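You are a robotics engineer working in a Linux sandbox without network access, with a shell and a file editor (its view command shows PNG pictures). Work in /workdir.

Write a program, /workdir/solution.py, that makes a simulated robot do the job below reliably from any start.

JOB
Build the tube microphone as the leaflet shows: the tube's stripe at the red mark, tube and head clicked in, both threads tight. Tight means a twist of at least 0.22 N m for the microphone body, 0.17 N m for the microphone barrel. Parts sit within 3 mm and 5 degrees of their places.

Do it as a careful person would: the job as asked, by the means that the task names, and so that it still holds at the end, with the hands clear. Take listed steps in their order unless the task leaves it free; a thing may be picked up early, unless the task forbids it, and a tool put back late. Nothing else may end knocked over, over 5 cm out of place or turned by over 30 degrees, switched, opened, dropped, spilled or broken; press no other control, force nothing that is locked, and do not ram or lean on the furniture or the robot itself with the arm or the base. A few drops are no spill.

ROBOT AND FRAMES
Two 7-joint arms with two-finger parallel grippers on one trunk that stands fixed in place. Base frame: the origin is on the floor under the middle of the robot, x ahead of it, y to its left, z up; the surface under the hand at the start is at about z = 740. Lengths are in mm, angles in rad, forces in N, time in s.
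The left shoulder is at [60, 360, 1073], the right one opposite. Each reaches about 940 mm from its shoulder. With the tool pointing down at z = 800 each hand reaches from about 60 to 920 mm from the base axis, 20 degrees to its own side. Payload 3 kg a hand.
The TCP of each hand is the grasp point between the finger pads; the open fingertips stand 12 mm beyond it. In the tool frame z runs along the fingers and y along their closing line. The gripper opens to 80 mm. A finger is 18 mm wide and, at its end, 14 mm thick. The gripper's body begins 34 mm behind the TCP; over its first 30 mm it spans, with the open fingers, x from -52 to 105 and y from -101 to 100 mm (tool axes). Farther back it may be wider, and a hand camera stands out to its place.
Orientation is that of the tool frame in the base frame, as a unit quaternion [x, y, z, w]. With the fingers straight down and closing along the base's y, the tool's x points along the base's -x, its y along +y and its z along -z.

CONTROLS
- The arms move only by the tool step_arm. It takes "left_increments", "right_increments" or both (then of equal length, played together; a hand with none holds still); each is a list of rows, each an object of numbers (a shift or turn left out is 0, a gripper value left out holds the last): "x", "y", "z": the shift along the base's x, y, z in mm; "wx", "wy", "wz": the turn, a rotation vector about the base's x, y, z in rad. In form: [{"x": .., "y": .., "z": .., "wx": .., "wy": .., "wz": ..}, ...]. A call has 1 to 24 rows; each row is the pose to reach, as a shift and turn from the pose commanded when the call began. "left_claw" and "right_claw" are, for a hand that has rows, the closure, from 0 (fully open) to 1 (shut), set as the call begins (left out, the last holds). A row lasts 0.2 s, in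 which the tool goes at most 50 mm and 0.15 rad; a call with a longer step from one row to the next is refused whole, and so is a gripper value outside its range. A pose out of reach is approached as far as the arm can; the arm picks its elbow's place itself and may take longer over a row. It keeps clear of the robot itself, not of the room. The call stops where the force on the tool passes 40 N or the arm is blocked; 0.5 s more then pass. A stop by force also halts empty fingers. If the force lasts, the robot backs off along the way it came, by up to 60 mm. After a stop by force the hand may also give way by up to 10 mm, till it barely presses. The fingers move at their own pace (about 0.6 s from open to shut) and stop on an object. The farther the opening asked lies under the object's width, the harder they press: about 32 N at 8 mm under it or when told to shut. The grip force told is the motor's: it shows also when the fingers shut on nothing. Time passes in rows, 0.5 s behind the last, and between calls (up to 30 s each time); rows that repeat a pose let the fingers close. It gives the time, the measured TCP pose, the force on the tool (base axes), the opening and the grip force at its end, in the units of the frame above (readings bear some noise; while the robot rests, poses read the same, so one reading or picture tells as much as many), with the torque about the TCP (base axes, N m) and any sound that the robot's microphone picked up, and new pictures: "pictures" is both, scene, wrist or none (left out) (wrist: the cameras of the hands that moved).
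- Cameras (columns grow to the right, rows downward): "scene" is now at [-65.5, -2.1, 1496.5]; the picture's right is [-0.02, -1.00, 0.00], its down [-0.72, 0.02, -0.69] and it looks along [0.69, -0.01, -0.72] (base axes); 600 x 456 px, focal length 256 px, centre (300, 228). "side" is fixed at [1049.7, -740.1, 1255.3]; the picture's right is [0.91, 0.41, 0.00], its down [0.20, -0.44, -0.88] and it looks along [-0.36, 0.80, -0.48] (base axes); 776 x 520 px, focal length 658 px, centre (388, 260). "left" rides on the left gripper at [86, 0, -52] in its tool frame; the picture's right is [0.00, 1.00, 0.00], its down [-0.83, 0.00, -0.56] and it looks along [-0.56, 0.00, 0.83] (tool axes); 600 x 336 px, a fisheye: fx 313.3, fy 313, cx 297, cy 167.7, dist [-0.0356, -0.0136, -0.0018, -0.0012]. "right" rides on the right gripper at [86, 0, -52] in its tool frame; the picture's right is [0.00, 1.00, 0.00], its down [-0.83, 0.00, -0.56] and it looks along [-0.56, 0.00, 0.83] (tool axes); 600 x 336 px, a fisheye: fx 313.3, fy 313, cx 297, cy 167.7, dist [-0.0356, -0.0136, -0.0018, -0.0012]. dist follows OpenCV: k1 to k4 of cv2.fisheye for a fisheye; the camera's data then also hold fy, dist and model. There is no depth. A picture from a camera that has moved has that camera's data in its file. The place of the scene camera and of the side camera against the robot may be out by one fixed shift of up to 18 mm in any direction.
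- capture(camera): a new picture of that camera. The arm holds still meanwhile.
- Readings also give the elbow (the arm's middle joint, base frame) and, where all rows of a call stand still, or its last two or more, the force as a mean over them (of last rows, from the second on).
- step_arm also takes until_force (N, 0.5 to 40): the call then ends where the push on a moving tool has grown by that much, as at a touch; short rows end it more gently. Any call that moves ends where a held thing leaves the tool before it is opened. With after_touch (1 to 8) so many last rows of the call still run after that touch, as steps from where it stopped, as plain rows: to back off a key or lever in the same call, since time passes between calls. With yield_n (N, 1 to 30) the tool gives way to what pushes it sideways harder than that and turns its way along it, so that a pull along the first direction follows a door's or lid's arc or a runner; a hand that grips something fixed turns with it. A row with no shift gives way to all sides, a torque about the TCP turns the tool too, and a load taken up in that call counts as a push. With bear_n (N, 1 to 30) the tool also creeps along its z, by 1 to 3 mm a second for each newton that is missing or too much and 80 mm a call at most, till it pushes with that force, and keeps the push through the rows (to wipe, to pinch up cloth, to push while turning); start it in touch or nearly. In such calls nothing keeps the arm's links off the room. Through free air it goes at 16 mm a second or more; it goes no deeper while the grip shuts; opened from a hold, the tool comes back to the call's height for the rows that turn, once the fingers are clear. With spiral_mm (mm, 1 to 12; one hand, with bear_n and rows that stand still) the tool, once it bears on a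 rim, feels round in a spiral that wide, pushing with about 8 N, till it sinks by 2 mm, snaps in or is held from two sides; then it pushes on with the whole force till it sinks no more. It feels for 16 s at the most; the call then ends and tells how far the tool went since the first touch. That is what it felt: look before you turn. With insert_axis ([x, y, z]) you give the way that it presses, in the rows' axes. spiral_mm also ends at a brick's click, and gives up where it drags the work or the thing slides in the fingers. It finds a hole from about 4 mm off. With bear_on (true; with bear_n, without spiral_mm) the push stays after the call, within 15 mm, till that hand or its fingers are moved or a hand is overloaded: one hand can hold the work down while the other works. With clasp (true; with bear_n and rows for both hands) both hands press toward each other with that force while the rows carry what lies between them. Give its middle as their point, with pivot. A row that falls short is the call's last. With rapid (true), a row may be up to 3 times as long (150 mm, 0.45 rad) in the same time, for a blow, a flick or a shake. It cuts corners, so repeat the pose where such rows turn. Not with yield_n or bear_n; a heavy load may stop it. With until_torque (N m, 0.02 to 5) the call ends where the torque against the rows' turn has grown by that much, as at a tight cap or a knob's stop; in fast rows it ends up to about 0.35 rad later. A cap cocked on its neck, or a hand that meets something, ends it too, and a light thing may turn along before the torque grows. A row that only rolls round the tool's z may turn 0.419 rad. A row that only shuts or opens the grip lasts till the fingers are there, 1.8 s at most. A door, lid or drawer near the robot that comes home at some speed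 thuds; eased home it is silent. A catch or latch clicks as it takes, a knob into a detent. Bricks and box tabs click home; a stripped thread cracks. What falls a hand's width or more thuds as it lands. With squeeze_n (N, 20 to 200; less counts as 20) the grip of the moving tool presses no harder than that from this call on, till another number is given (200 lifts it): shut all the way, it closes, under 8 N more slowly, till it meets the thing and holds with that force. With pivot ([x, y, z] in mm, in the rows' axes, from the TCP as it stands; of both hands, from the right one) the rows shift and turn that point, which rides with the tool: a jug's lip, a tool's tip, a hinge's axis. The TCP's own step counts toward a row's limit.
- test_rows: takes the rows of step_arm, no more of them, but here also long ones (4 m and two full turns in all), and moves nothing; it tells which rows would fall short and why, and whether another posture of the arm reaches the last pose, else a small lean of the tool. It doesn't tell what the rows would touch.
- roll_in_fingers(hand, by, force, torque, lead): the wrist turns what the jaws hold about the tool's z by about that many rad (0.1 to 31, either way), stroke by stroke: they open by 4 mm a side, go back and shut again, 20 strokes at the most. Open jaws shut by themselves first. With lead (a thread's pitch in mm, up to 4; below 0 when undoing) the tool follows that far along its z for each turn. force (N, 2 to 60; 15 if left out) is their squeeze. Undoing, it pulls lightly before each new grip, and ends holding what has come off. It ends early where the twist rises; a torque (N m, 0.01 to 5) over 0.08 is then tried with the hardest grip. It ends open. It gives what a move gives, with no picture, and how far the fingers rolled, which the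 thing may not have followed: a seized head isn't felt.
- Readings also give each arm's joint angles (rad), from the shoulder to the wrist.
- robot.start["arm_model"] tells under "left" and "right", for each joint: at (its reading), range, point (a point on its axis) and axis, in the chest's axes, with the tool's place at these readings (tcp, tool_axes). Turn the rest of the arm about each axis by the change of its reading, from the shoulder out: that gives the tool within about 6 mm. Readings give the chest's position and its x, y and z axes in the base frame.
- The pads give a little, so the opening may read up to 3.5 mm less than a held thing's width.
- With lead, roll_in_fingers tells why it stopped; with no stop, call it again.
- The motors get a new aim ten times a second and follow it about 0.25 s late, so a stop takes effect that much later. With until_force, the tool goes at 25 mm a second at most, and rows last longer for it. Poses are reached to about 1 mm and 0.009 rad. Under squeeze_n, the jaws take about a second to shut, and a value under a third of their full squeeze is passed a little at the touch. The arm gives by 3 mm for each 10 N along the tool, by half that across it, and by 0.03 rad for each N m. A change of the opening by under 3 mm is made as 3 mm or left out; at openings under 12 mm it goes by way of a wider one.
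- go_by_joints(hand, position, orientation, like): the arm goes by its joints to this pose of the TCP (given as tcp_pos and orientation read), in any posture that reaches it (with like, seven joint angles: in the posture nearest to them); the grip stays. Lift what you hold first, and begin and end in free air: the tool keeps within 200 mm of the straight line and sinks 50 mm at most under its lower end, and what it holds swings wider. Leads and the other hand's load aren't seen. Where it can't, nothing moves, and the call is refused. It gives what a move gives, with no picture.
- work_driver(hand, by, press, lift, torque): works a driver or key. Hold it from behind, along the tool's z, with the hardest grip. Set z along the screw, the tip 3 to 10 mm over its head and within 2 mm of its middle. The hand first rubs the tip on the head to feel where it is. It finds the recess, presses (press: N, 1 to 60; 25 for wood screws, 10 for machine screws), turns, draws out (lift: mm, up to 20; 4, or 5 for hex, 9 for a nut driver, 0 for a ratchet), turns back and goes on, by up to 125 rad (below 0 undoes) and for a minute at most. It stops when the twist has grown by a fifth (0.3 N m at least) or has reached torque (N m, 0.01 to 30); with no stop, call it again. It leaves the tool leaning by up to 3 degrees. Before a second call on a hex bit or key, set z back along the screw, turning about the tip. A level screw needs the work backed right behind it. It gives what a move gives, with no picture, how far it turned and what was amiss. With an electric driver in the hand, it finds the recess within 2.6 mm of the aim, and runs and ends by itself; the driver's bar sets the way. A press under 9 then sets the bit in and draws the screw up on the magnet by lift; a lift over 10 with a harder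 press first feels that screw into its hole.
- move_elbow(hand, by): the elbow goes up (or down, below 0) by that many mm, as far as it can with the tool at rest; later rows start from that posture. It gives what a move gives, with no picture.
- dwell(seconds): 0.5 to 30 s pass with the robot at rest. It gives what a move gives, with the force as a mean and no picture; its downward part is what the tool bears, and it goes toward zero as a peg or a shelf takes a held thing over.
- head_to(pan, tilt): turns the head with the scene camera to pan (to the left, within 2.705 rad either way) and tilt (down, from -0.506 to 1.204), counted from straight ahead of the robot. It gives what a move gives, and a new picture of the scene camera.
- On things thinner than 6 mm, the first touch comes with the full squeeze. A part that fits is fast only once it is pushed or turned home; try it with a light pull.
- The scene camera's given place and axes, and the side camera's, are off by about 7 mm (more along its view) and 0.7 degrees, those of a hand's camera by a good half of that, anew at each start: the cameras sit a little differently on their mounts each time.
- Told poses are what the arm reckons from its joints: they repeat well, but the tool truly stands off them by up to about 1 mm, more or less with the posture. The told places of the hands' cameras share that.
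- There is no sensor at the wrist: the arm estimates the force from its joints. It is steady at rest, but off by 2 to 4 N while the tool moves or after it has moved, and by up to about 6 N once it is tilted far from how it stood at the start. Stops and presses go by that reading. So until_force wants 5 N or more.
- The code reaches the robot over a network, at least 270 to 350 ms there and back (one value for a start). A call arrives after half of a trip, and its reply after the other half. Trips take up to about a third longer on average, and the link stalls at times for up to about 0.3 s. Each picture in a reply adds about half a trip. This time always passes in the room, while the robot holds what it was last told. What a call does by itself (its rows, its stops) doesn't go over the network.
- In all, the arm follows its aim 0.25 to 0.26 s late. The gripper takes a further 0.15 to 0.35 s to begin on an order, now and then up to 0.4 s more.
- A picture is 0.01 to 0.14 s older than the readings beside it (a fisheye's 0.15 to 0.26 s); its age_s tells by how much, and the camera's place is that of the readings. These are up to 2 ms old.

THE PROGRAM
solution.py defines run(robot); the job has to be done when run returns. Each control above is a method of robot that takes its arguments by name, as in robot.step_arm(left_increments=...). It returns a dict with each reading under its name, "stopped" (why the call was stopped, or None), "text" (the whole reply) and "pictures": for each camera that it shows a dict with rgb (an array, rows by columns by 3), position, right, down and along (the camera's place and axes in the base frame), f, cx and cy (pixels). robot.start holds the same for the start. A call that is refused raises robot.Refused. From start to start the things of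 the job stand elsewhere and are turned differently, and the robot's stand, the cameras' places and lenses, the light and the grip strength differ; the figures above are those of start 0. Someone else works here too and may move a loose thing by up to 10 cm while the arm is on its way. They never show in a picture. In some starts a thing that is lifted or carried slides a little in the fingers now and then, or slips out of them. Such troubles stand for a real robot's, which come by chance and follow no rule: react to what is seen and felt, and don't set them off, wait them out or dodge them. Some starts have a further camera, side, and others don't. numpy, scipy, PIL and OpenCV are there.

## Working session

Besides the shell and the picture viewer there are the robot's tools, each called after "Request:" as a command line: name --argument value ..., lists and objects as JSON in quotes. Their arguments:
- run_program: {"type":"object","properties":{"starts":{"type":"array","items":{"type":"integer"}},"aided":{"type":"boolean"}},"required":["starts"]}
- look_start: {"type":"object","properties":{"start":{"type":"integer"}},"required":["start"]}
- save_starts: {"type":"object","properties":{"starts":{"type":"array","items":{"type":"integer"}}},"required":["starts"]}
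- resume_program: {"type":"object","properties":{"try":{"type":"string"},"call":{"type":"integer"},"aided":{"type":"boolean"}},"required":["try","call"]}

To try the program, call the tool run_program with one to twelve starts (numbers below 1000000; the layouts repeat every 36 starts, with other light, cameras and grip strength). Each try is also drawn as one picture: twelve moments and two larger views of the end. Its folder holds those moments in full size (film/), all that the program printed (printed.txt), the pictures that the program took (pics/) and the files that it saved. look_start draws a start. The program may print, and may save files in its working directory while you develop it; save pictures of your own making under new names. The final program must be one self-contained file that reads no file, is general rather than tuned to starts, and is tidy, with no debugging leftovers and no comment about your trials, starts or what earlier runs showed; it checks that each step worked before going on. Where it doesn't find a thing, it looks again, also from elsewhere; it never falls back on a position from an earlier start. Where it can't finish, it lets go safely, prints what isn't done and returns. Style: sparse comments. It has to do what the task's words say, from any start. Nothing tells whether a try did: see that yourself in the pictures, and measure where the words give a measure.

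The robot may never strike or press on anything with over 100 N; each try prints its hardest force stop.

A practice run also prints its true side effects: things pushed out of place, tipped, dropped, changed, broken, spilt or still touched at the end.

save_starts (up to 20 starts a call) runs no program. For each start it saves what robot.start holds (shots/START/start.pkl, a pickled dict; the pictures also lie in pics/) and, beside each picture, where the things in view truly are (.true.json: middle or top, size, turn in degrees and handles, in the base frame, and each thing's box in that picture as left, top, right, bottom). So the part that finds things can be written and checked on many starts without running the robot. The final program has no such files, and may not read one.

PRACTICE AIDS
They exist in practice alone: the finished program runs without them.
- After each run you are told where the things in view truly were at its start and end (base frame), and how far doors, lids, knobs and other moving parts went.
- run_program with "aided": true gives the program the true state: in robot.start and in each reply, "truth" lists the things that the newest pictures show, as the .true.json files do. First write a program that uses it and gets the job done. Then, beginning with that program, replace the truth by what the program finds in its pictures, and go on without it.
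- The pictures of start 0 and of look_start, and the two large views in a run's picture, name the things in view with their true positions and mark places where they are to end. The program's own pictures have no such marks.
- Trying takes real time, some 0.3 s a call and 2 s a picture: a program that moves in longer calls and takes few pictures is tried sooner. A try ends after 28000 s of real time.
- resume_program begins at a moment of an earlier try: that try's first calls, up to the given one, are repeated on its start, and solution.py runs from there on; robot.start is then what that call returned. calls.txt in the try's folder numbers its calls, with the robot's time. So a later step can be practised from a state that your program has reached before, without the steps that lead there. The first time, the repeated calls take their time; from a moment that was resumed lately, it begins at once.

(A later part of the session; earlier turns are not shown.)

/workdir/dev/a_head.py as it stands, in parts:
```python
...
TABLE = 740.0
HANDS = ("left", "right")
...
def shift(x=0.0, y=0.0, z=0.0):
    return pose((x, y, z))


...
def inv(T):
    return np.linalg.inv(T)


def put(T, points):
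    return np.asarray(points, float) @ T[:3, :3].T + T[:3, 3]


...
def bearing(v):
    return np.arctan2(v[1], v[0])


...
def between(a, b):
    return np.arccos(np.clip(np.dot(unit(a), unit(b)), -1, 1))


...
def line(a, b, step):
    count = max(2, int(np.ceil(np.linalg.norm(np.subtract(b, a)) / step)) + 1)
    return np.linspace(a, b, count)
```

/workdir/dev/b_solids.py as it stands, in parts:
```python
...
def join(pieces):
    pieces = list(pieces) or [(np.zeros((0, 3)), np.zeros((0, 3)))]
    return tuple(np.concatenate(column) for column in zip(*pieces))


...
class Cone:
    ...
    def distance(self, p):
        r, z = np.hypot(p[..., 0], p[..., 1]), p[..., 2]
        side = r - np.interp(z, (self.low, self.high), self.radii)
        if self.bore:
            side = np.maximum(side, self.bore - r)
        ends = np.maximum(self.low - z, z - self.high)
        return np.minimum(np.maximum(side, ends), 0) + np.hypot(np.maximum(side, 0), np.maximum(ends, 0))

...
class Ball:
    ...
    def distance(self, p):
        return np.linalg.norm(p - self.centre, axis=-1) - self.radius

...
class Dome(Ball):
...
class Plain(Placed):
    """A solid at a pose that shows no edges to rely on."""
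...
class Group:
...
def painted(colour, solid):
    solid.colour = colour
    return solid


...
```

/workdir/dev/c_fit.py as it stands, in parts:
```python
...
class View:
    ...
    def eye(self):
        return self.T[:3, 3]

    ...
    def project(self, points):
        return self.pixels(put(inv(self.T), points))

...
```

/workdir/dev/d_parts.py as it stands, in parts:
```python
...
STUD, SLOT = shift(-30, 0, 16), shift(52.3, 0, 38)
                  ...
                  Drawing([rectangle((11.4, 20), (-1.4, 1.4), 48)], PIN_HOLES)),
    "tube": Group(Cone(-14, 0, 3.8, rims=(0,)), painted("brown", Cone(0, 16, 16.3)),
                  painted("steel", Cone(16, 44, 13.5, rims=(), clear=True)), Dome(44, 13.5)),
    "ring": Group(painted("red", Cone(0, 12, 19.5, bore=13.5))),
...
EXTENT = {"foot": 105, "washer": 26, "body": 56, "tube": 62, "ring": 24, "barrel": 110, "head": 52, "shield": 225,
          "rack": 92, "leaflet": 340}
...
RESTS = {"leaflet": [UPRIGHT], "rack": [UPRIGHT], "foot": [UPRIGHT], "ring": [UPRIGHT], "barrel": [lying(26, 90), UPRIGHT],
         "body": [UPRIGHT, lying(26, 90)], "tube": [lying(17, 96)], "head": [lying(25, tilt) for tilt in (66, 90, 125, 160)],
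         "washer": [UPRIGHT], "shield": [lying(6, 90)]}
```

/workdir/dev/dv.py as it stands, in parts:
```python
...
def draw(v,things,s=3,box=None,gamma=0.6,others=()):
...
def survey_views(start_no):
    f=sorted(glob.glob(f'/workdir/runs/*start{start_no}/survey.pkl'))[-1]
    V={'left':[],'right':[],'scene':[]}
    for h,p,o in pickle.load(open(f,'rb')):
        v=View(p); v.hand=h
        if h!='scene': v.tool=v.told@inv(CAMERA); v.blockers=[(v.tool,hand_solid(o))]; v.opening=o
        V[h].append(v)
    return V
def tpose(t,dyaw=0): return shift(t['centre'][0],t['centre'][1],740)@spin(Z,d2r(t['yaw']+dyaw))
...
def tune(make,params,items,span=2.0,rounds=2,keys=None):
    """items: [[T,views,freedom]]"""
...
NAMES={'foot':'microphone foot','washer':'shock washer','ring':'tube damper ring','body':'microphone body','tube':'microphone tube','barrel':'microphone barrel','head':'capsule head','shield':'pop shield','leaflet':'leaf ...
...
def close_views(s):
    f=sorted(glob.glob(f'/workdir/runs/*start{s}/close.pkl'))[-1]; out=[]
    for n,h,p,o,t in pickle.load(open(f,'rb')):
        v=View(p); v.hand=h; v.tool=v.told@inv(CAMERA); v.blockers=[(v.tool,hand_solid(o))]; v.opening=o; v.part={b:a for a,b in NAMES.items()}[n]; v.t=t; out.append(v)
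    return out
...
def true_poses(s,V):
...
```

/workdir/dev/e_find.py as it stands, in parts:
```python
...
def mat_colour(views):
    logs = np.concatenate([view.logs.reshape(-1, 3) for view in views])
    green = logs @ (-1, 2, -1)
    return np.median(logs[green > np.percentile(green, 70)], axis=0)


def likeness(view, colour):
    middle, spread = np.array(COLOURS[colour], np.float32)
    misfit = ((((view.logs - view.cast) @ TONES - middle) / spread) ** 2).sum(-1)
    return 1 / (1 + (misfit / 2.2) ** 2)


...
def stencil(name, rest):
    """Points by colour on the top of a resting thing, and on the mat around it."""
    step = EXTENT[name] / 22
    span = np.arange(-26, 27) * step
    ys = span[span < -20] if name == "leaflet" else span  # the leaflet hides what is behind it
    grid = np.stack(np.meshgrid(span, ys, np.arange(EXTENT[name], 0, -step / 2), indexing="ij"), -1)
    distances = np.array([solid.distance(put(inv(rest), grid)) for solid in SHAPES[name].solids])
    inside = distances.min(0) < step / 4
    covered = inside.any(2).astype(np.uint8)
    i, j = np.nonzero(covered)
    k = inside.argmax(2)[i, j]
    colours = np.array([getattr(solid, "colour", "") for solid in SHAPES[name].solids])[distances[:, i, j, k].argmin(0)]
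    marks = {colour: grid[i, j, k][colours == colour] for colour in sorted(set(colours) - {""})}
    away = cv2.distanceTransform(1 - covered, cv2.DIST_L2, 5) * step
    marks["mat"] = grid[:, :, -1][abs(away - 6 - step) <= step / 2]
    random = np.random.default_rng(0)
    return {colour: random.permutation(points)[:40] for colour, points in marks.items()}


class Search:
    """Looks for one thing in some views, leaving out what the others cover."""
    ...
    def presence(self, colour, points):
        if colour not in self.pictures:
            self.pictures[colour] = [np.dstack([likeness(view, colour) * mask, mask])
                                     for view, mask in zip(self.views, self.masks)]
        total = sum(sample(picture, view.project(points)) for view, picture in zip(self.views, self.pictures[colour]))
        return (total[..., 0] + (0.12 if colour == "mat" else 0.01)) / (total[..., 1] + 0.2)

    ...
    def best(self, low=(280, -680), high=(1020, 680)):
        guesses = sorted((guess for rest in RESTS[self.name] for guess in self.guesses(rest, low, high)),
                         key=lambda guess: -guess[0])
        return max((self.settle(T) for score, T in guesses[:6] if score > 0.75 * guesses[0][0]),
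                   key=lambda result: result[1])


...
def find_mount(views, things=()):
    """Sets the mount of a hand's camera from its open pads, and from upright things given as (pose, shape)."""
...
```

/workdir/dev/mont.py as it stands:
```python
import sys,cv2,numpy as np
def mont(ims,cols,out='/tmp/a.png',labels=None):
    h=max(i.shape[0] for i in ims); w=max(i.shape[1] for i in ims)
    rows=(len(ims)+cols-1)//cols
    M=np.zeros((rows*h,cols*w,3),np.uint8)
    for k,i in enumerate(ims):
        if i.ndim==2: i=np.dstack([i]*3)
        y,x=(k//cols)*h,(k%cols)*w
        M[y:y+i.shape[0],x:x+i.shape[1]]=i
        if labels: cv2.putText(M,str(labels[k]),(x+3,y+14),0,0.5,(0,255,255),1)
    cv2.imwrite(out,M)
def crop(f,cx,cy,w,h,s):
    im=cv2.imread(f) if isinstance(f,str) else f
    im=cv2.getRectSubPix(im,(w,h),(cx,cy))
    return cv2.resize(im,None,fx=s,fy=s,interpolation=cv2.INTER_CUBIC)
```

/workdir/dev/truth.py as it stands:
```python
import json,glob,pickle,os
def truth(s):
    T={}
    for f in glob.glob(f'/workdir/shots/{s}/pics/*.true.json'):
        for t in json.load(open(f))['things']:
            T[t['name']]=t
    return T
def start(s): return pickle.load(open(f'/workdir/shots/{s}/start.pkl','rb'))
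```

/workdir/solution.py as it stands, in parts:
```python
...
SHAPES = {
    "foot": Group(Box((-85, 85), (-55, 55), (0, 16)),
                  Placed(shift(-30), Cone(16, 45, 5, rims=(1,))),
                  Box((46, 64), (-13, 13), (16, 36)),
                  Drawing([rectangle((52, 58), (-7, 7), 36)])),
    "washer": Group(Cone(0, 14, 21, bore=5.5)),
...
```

```bash
cd /workdir; cat > /tmp/h.py <<'E'
exec(open('/workdir/dev/dv.py').read())
ims=[];lab=[]
for s,n in ((49,'head'),(53,'head'),(42,'head'),(36,'tube'),(43,'tube')):
    V=survey_views(s); views=V['left']+V['right']; P=true_poses(s,views)
    for h in HANDS:
        find_mount(V[h]); c=mat_colour(V[h])
        for v in V[h]: v.cast=c
    S=Search(n,views,[(T,SHAPES[k]) for k,T in P.items() if k!=n]); c=P[n][:2,3]
    T,q=S.best(c-50,c+50)
    for name,A in(('found',T),('true',P[n])):
        base=shift(*A[:2,3],TABLE); print(s,name,np.degrees([bearing(A[:,2]),between(A[:3,2],Z)]),{c:(len(p),round(float(S.presence(c,put(base,p)).mean()),2)) for c,p in stencil(n,inv(base)@A).items()})
    vs=sorted(views,key=lambda v:np.linalg.norm(v.project(T[:3,3])-(300,168)))[:4]
    ims+=[draw(v,[(T,SHAPES[n])],3,76) for v in vs]+[cv2.resize(cv2.getRectSubPix((255*likeness(v,'brass' if n=='head' else 'brown')).astype('uint8'),(76,76),tuple(v.project(T[:3,3]).tolist())),None,fx=3,fy=3) for v in vs[:3]]
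mont(ims,7)
E
python3 /tmp/h.py
```

```text
49 found [-163.52  158.87] {np.str_('steel'): (40, 0.72), 'mat': (40, 0.6)}
49 true [178.  90.] {np.str_('brass'): (24, 0.55), np.str_('steel'): (40, 0.65), 'mat': (40, 0.63)}
53 found [-95.83 166.33] {np.str_('steel'): (40, 0.71), 'mat': (40, 0.66)}
53 true [-161.   90.] {np.str_('brass'): (23, 0.55), np.str_('steel'): (40, 0.67), 'mat': (40, 0.57)}
42 found [ 5.57 90.41] {np.str_('brass'): (23, 0.59), np.str_('steel'): (40, 0.69), 'mat': (40, 0.64)}
42 true [11. 90.] {np.str_('brass'): (24, 0.58), np.str_('steel'): (40, 0.64), 'mat': (40, 0.66)}
36 found [69.27 95.96] {np.str_('brown'): (40, 0.45), np.str_('steel'): (40, 0.55), 'mat': (40, 0.81)}
36 true [-84.  96.] {np.str_('brown'): (40, 0.07), np.str_('steel'): (40, 0.43), 'mat': (40, 0.73)}
43 found [-88.82  96.  ] {np.str_('brown'): (40, 0.41), np.str_('steel'): (40, 0.39), 'mat': (40, 0.76)}
43 true [-111.   96.] {np.str_('brown'): (40, 0.46), np.str_('steel'): (40, 0.44), 'mat': (40, 0.81)}
```

View /tmp/a.png

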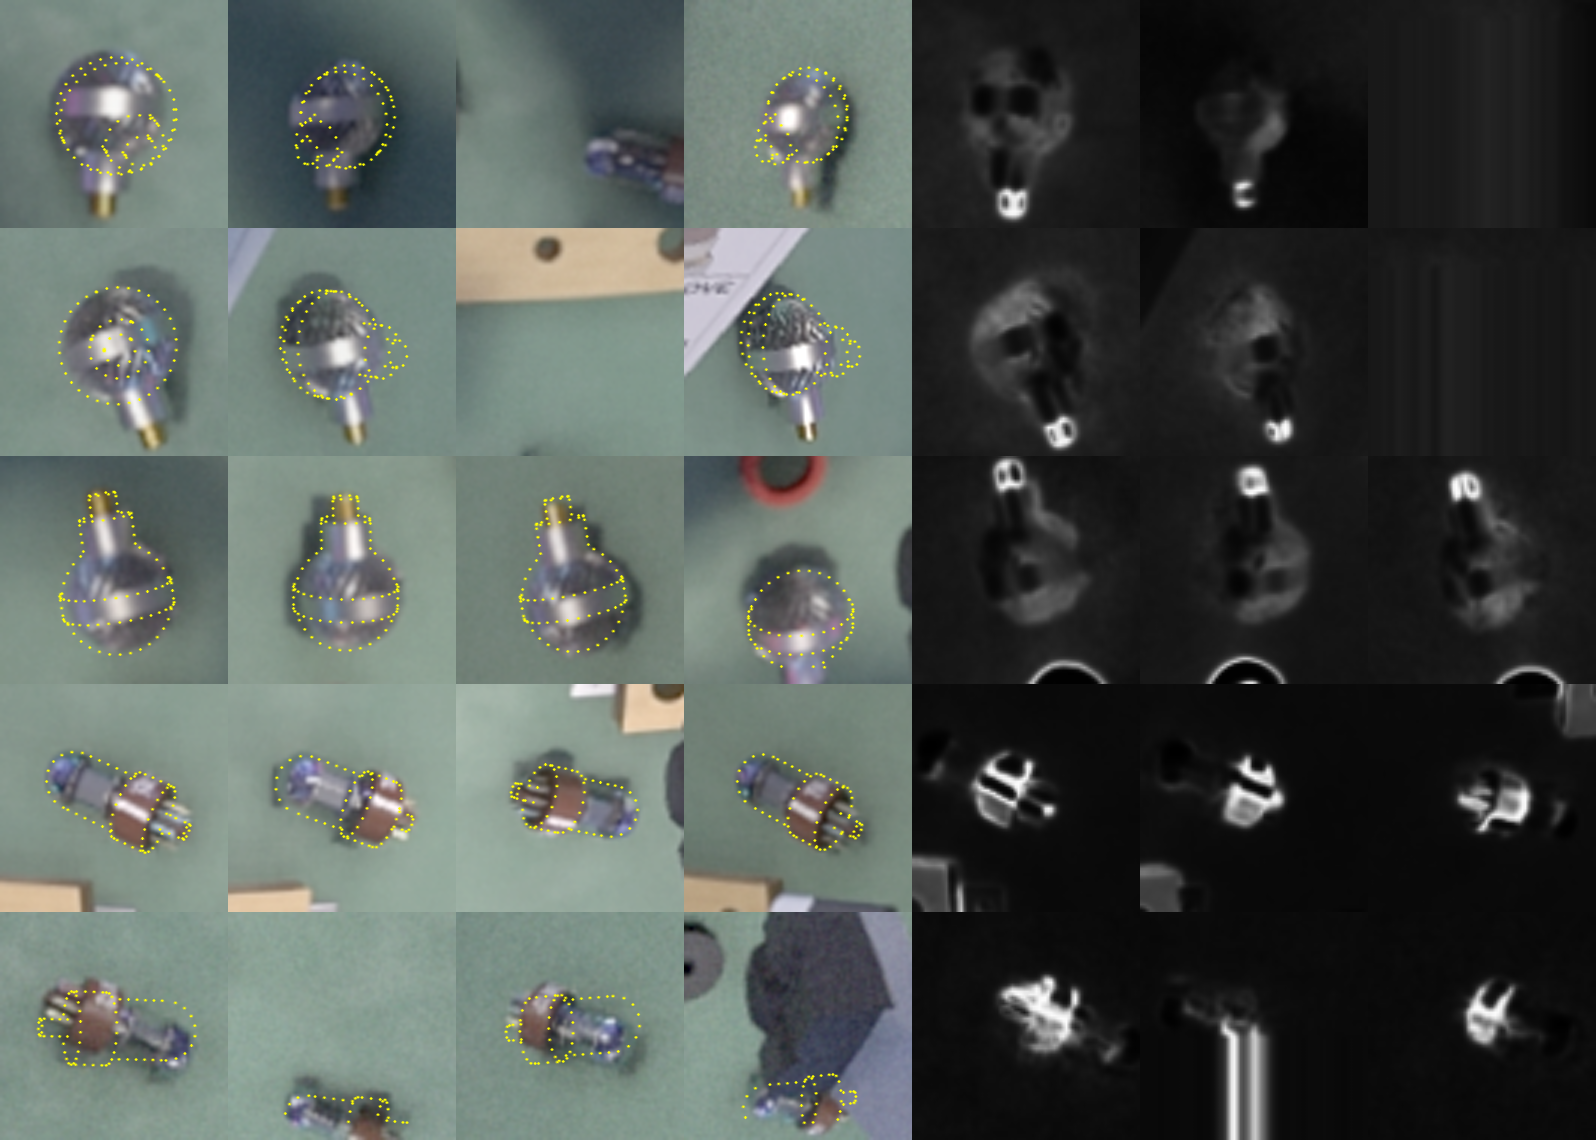

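```bash
cd /workdir; python3 - <<'E'
s=open('/workdir/dev/e_find.py').read()
s=s.replace("np.arange(EXTENT[name], 0, -step / 2)","np.arange(rest[2, 3] + EXTENT[name], 0, -step / 2)")
open('/workdir/dev/e_find.py','w').write(s)
s=open('/workdir/dev/d_parts.py').read()
s=s.replace('''painted("steel", Cone(16, 44, 13.5, rims=(), clear=True)), Dome(44, 13.5)),''','''Cone(16, 44, 13.7, rims=(), clear=True), painted("steel", Plain(np.eye(4), Cone(16, 46, 10))),
                  Plain(np.eye(4), Ball(44, 14)), Dome(45, 11.7)),''')
open('/workdir/dev/d_parts.py','w').write(s)
E
cat > /tmp/t.py <<'E'
exec(open('/workdir/dev/dv.py').read())
def tube(rb=16.3,hb=16,rg=13.7,dz=45,dr=11.7,sp=14,sr=3.8,g1=44):
    return Group(Cone(-sp,0,sr,rims=(0,)),Cone(0,hb,rb),Cone(hb,g1,rg,rims=(),clear=True),Cone(hb,dz,9,rims=()) if 0 else Plain(np.eye(4),Cone(16,46,10)),Dome(dz,dr))
import inspect
P={k:p.default for k,p in inspect.signature(tube).parameters.items()}
poses=pickle.load(open('/tmp/poses2.pkl','rb'))['tube']; items=[]
for s,T in zip((42,43,49,47),poses):
    V=survey_views(s); vs=[v for v in close_views(s) if v.part=='tube']; h=vs[0].hand; m=pickle.load(open('dev/mounts.pkl','rb'))[s,h]
    for v in vs: v.mount=m
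    items.append([T,vs,[3,3,1,.05,.05,.1]])
P=tune(tube,P,items,2,2,[k for k in P if k!='g1']); print(P)
for T,_,_ in items: print(T[:3,3],np.degrees(between(T[:3,2],Z)))
mont([draw(items[k][1][j],[(items[k][0],tube(**P))],2.5,170) for k,j in((0,1),(1,1),(2,2),(3,0))],4)
E
python3 /tmp/t.py
```

```text
{'rb': 16.37, 'hb': 15.95, 'rg': 13.34, 'dz': 43.18, 'dr': 10.76, 'sp': 14.05, 'sr': 3.52, 'g1': 44}
[726.68 -92.95 757.25] 94.53539371544362
[811.73 279.32 758.34] 97.12630073373367
[ 501.84 -362.53  758.07] 97.44234270682755
[ 591.17 -169.81  757.17] 95.6088939710631
```

View /tmp/a.png

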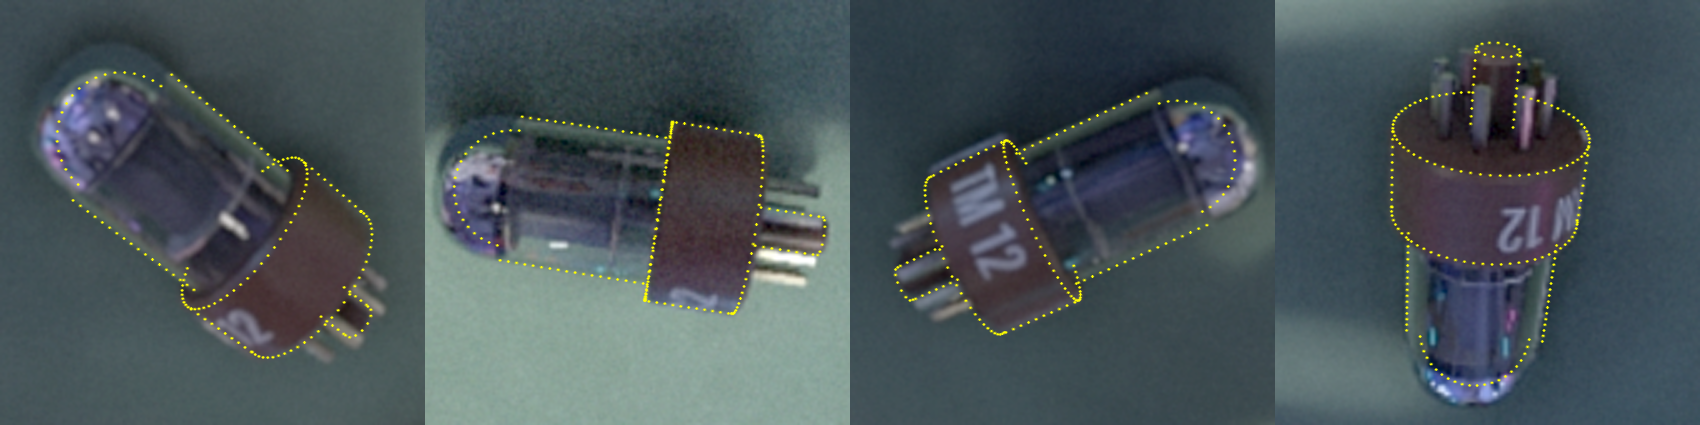

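```bash
cd /workdir; sed -i 's/Dome(45, 11.7)/Dome(46, 10.9)/; s/Cone(16, 44, 13.7/Cone(16, 44, 13.4/; s/Cone(0, 16, 16.3)/Cone(0, 16, 16.4)/; s/Cone(-14, 0, 3.8/Cone(-14, 0, 3.6/; s/lying(17, 96)/lying(18, 96)/' dev/d_parts.py
python3 - <<'E'
exec(open('/workdir/dev/dv.py').read())
for s in range(36):
    t=truth(s); out=[]
    d=lambda p:[int(np.hypot(p[0]-60,p[1]-y)) for y in(360,-360)]
    st=put(tpose(t[NAMES['foot']]),STUD[:3,3]); 
    lf=int(SHAPES['leaflet'].distance(put(inv(tpose(t['leaflet'])),line(st+60*Z,st+300*Z,20))).min()) if 'leaflet' in t else -1
    for n in('washer','body','ring','tube','barrel','head','shield'):
        k=min(d(t[NAMES[n]]['centre']))
        if k>770 or k<350: out.append(f"{n}:{k}")
    print(s,'stud',st[:2].astype(int),d(st),'leaf',lf,'N' if t.get('leaflet',{'centre':[900]})['centre'][0]<600 else 'F',' '.join(out),'' if t[NAMES['head']]['tilt']==90 else t[NAMES['head']]['tilt'])
E
```

```text
0 stud [803  35] [811, 842] leaf 360 N  67
1 stud [780  18] [797, 814] leaf 329 N  
2 stud [ 573 -136] [714, 559] leaf 129 N ring:823 
3 stud [ 882 -262] [1030, 827] leaf 419 N barrel:814 
4 stud [786 115] [766, 868] leaf 334 N  
5 stud [ 487 -152] [667, 474] leaf -1 F  
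6 stud [645  71] [652, 727] leaf 189 F  
7 stud [624 -38] [690, 649] leaf 161 N  126
8 stud [ 533 -137] [686, 522] leaf 309 F  
9 stud [765  30] [778, 806] leaf 310 N  
10 stud [696 -23] [743, 719] leaf 202 N washer:848 
11 stud [532  14] [584, 602] leaf 314 F  
12 stud [ 409 -184] [647, 390] leaf 379 F  
13 stud [653  10] [688, 699] leaf 119 F  
14 stud [774 154] [743, 880] leaf 332 N barrel:798 127
15 stud [840 269] [785, 1002] leaf 392 N washer:863 
16 stud [ 760 -127] [853, 737] leaf 312 N washer:810 
17 stud [657   2] [696, 698] leaf 179 N washer:832 
18 stud [693  29] [714, 743] leaf -1 F tube:793 
19 stud [705  24] [727, 751] leaf 259 N barrel:825 
20 stud [833  68] [826, 884] leaf 384 N  
21 stud [744 -31] [788, 759] leaf 271 N  
22 stud [532  28] [576, 611] leaf 299 F  91
23 stud [772 -37] [816, 781] leaf 274 N  
24 stud [ 763 -200] [899, 721] leaf 271 N ring:839 head:808 
25 stud [494  74] [519, 614] leaf 369 F washer:791 head:838 67
26 stud [788 104] [771, 863] leaf 320 N barrel:841 
27 stud [415 110] [434, 590] leaf 374 F  
28 stud [668 -80] [751, 670] leaf 209 N washer:834 barrel:791 
29 stud [ 717 -104] [805, 705] leaf 102 F  
30 stud [715  67] [717, 782] leaf 267 N  
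31 stud [570  66] [588, 665] leaf 134 N  
32 stud [793 126] [770, 880] leaf 228 N body:799 
33 stud [619  32] [648, 683] leaf 161 N washer:777 body:782 
34 stud [ 663 -109] [764, 653] leaf -1 F  127
35 stud [ 777 -148] [879, 747] leaf 330 N body:771 tube:794 
```

```bash
cd /workdir; python3 -c "
import json
d=json.load(open('shots/0/pics/000_scene.true.json'))
print({k:v for k,v in d.items() if k!='things'}); print(set(k for t in d['things'] for k in t)); print([t['name'] for t in d['things']])"; ls runs/005_start12 runs/004_start12 runs/004_start12/pics | head -60
```

```text
{'time_s': 0.0}
{'yaw', 'size', 'tilt', 'box', 'foot_top_z', 'centre', 'name'}
['microphone foot', 'shock washer', 'tube damper ring', 'pop shield', 'microphone body', 'microphone tube', 'microphone barrel', 'capsule head', 'leaflet']
runs/004_start12:
calls.txt
film
film.png
leaf0.pkl
leaf0.png
leaf1.pkl
leaf1.png
leaf2.pkl
leaf2.png
leaf3.pkl
leaf3.png
leaf4.pkl
leaf4.png
leaf5.pkl
leaf5.png
leaf6.pkl
leaf6.png
pics
printed.txt
solution.py

runs/004_start12/pics:
000_left.json
000_left.png
000_right.json
000_right.png
000_scene.json
000_scene.png
000_side.json
000_side.png
003_left.json
003_left.png
006_left.json
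006_left.png
008_left.json
008_left.png
010_left.json
010_left.png
013_left.json
013_left.png
015_left.json
015_left.png
018_left.json
018_left.png

runs/005_start12:
barrel0.pkl
barrel0.png
barrel1.pkl
barrel1.png
barrel2.pkl
barrel2.png
barrel3.pkl
barrel3.png
body0.pkl
body0.png
body1.pkl
body1.png
body2.pkl
```

```bash
cd /workdir; python3 - <<'E'
import cv2,sys
sys.path.insert(0,'dev')
from mont import *
mont([cv2.imread(f'runs/004_start12/leaf{i}.png') for i in range(1,7)],3)
E
```

```text
(no output)
```

View /tmp/a.png

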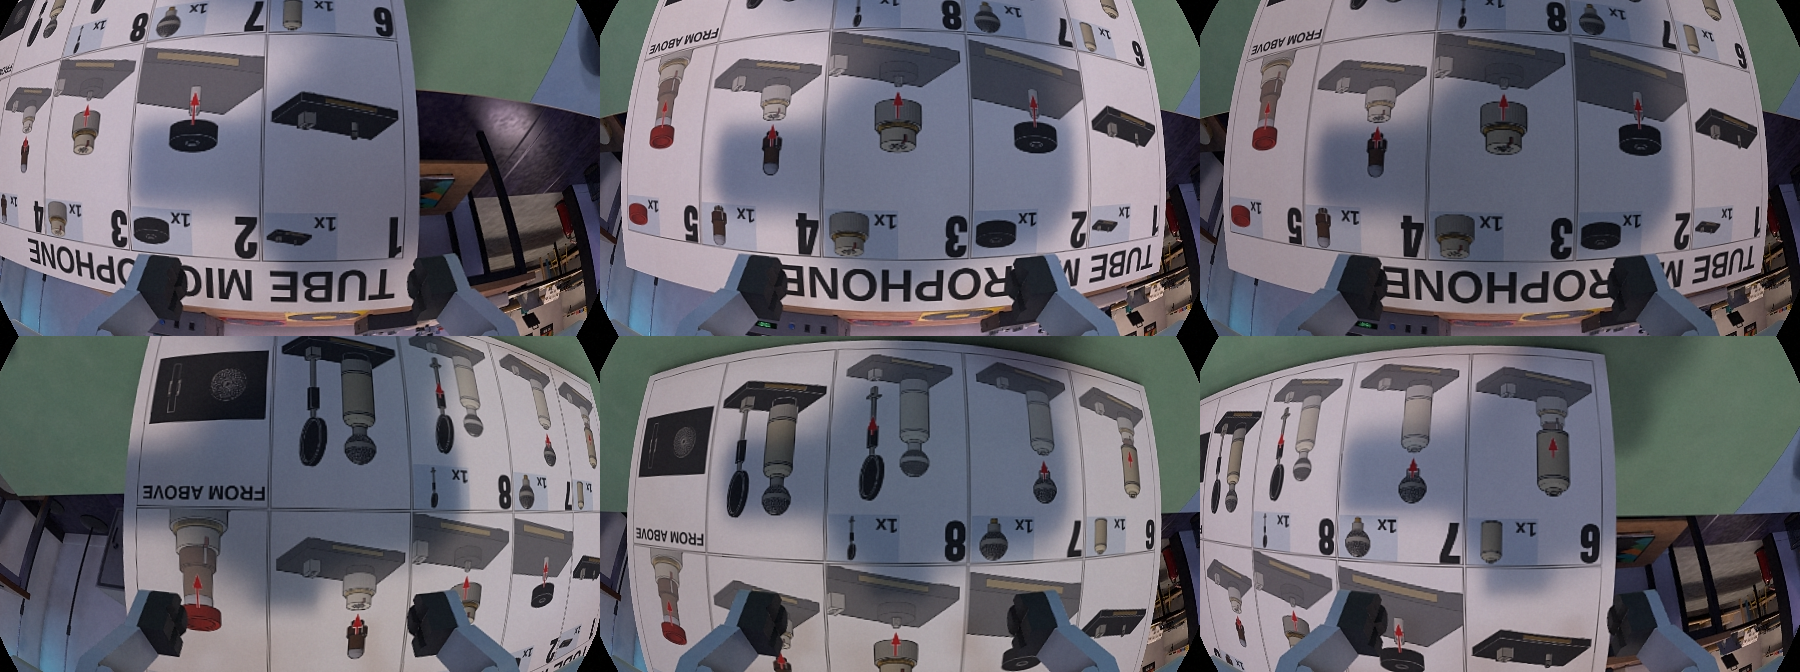

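```bash
cd /workdir; python3 - <<'E'
import cv2,sys
sys.path.insert(0,'dev')
from mont import *
g=lambda i:(255*(cv2.imread(f'runs/004_start12/leaf{i}.png')/255)**0.8).astype('uint8')
mont([crop(g(6),335,95,70,170,5)[::-1,::-1].copy(),crop(g(4),198,235,70,170,5)[::-1,::-1].copy(),crop(g(5),170,120,110,170,5)[::-1,::-1].copy()],3)
E
```

```text
(no output)
```

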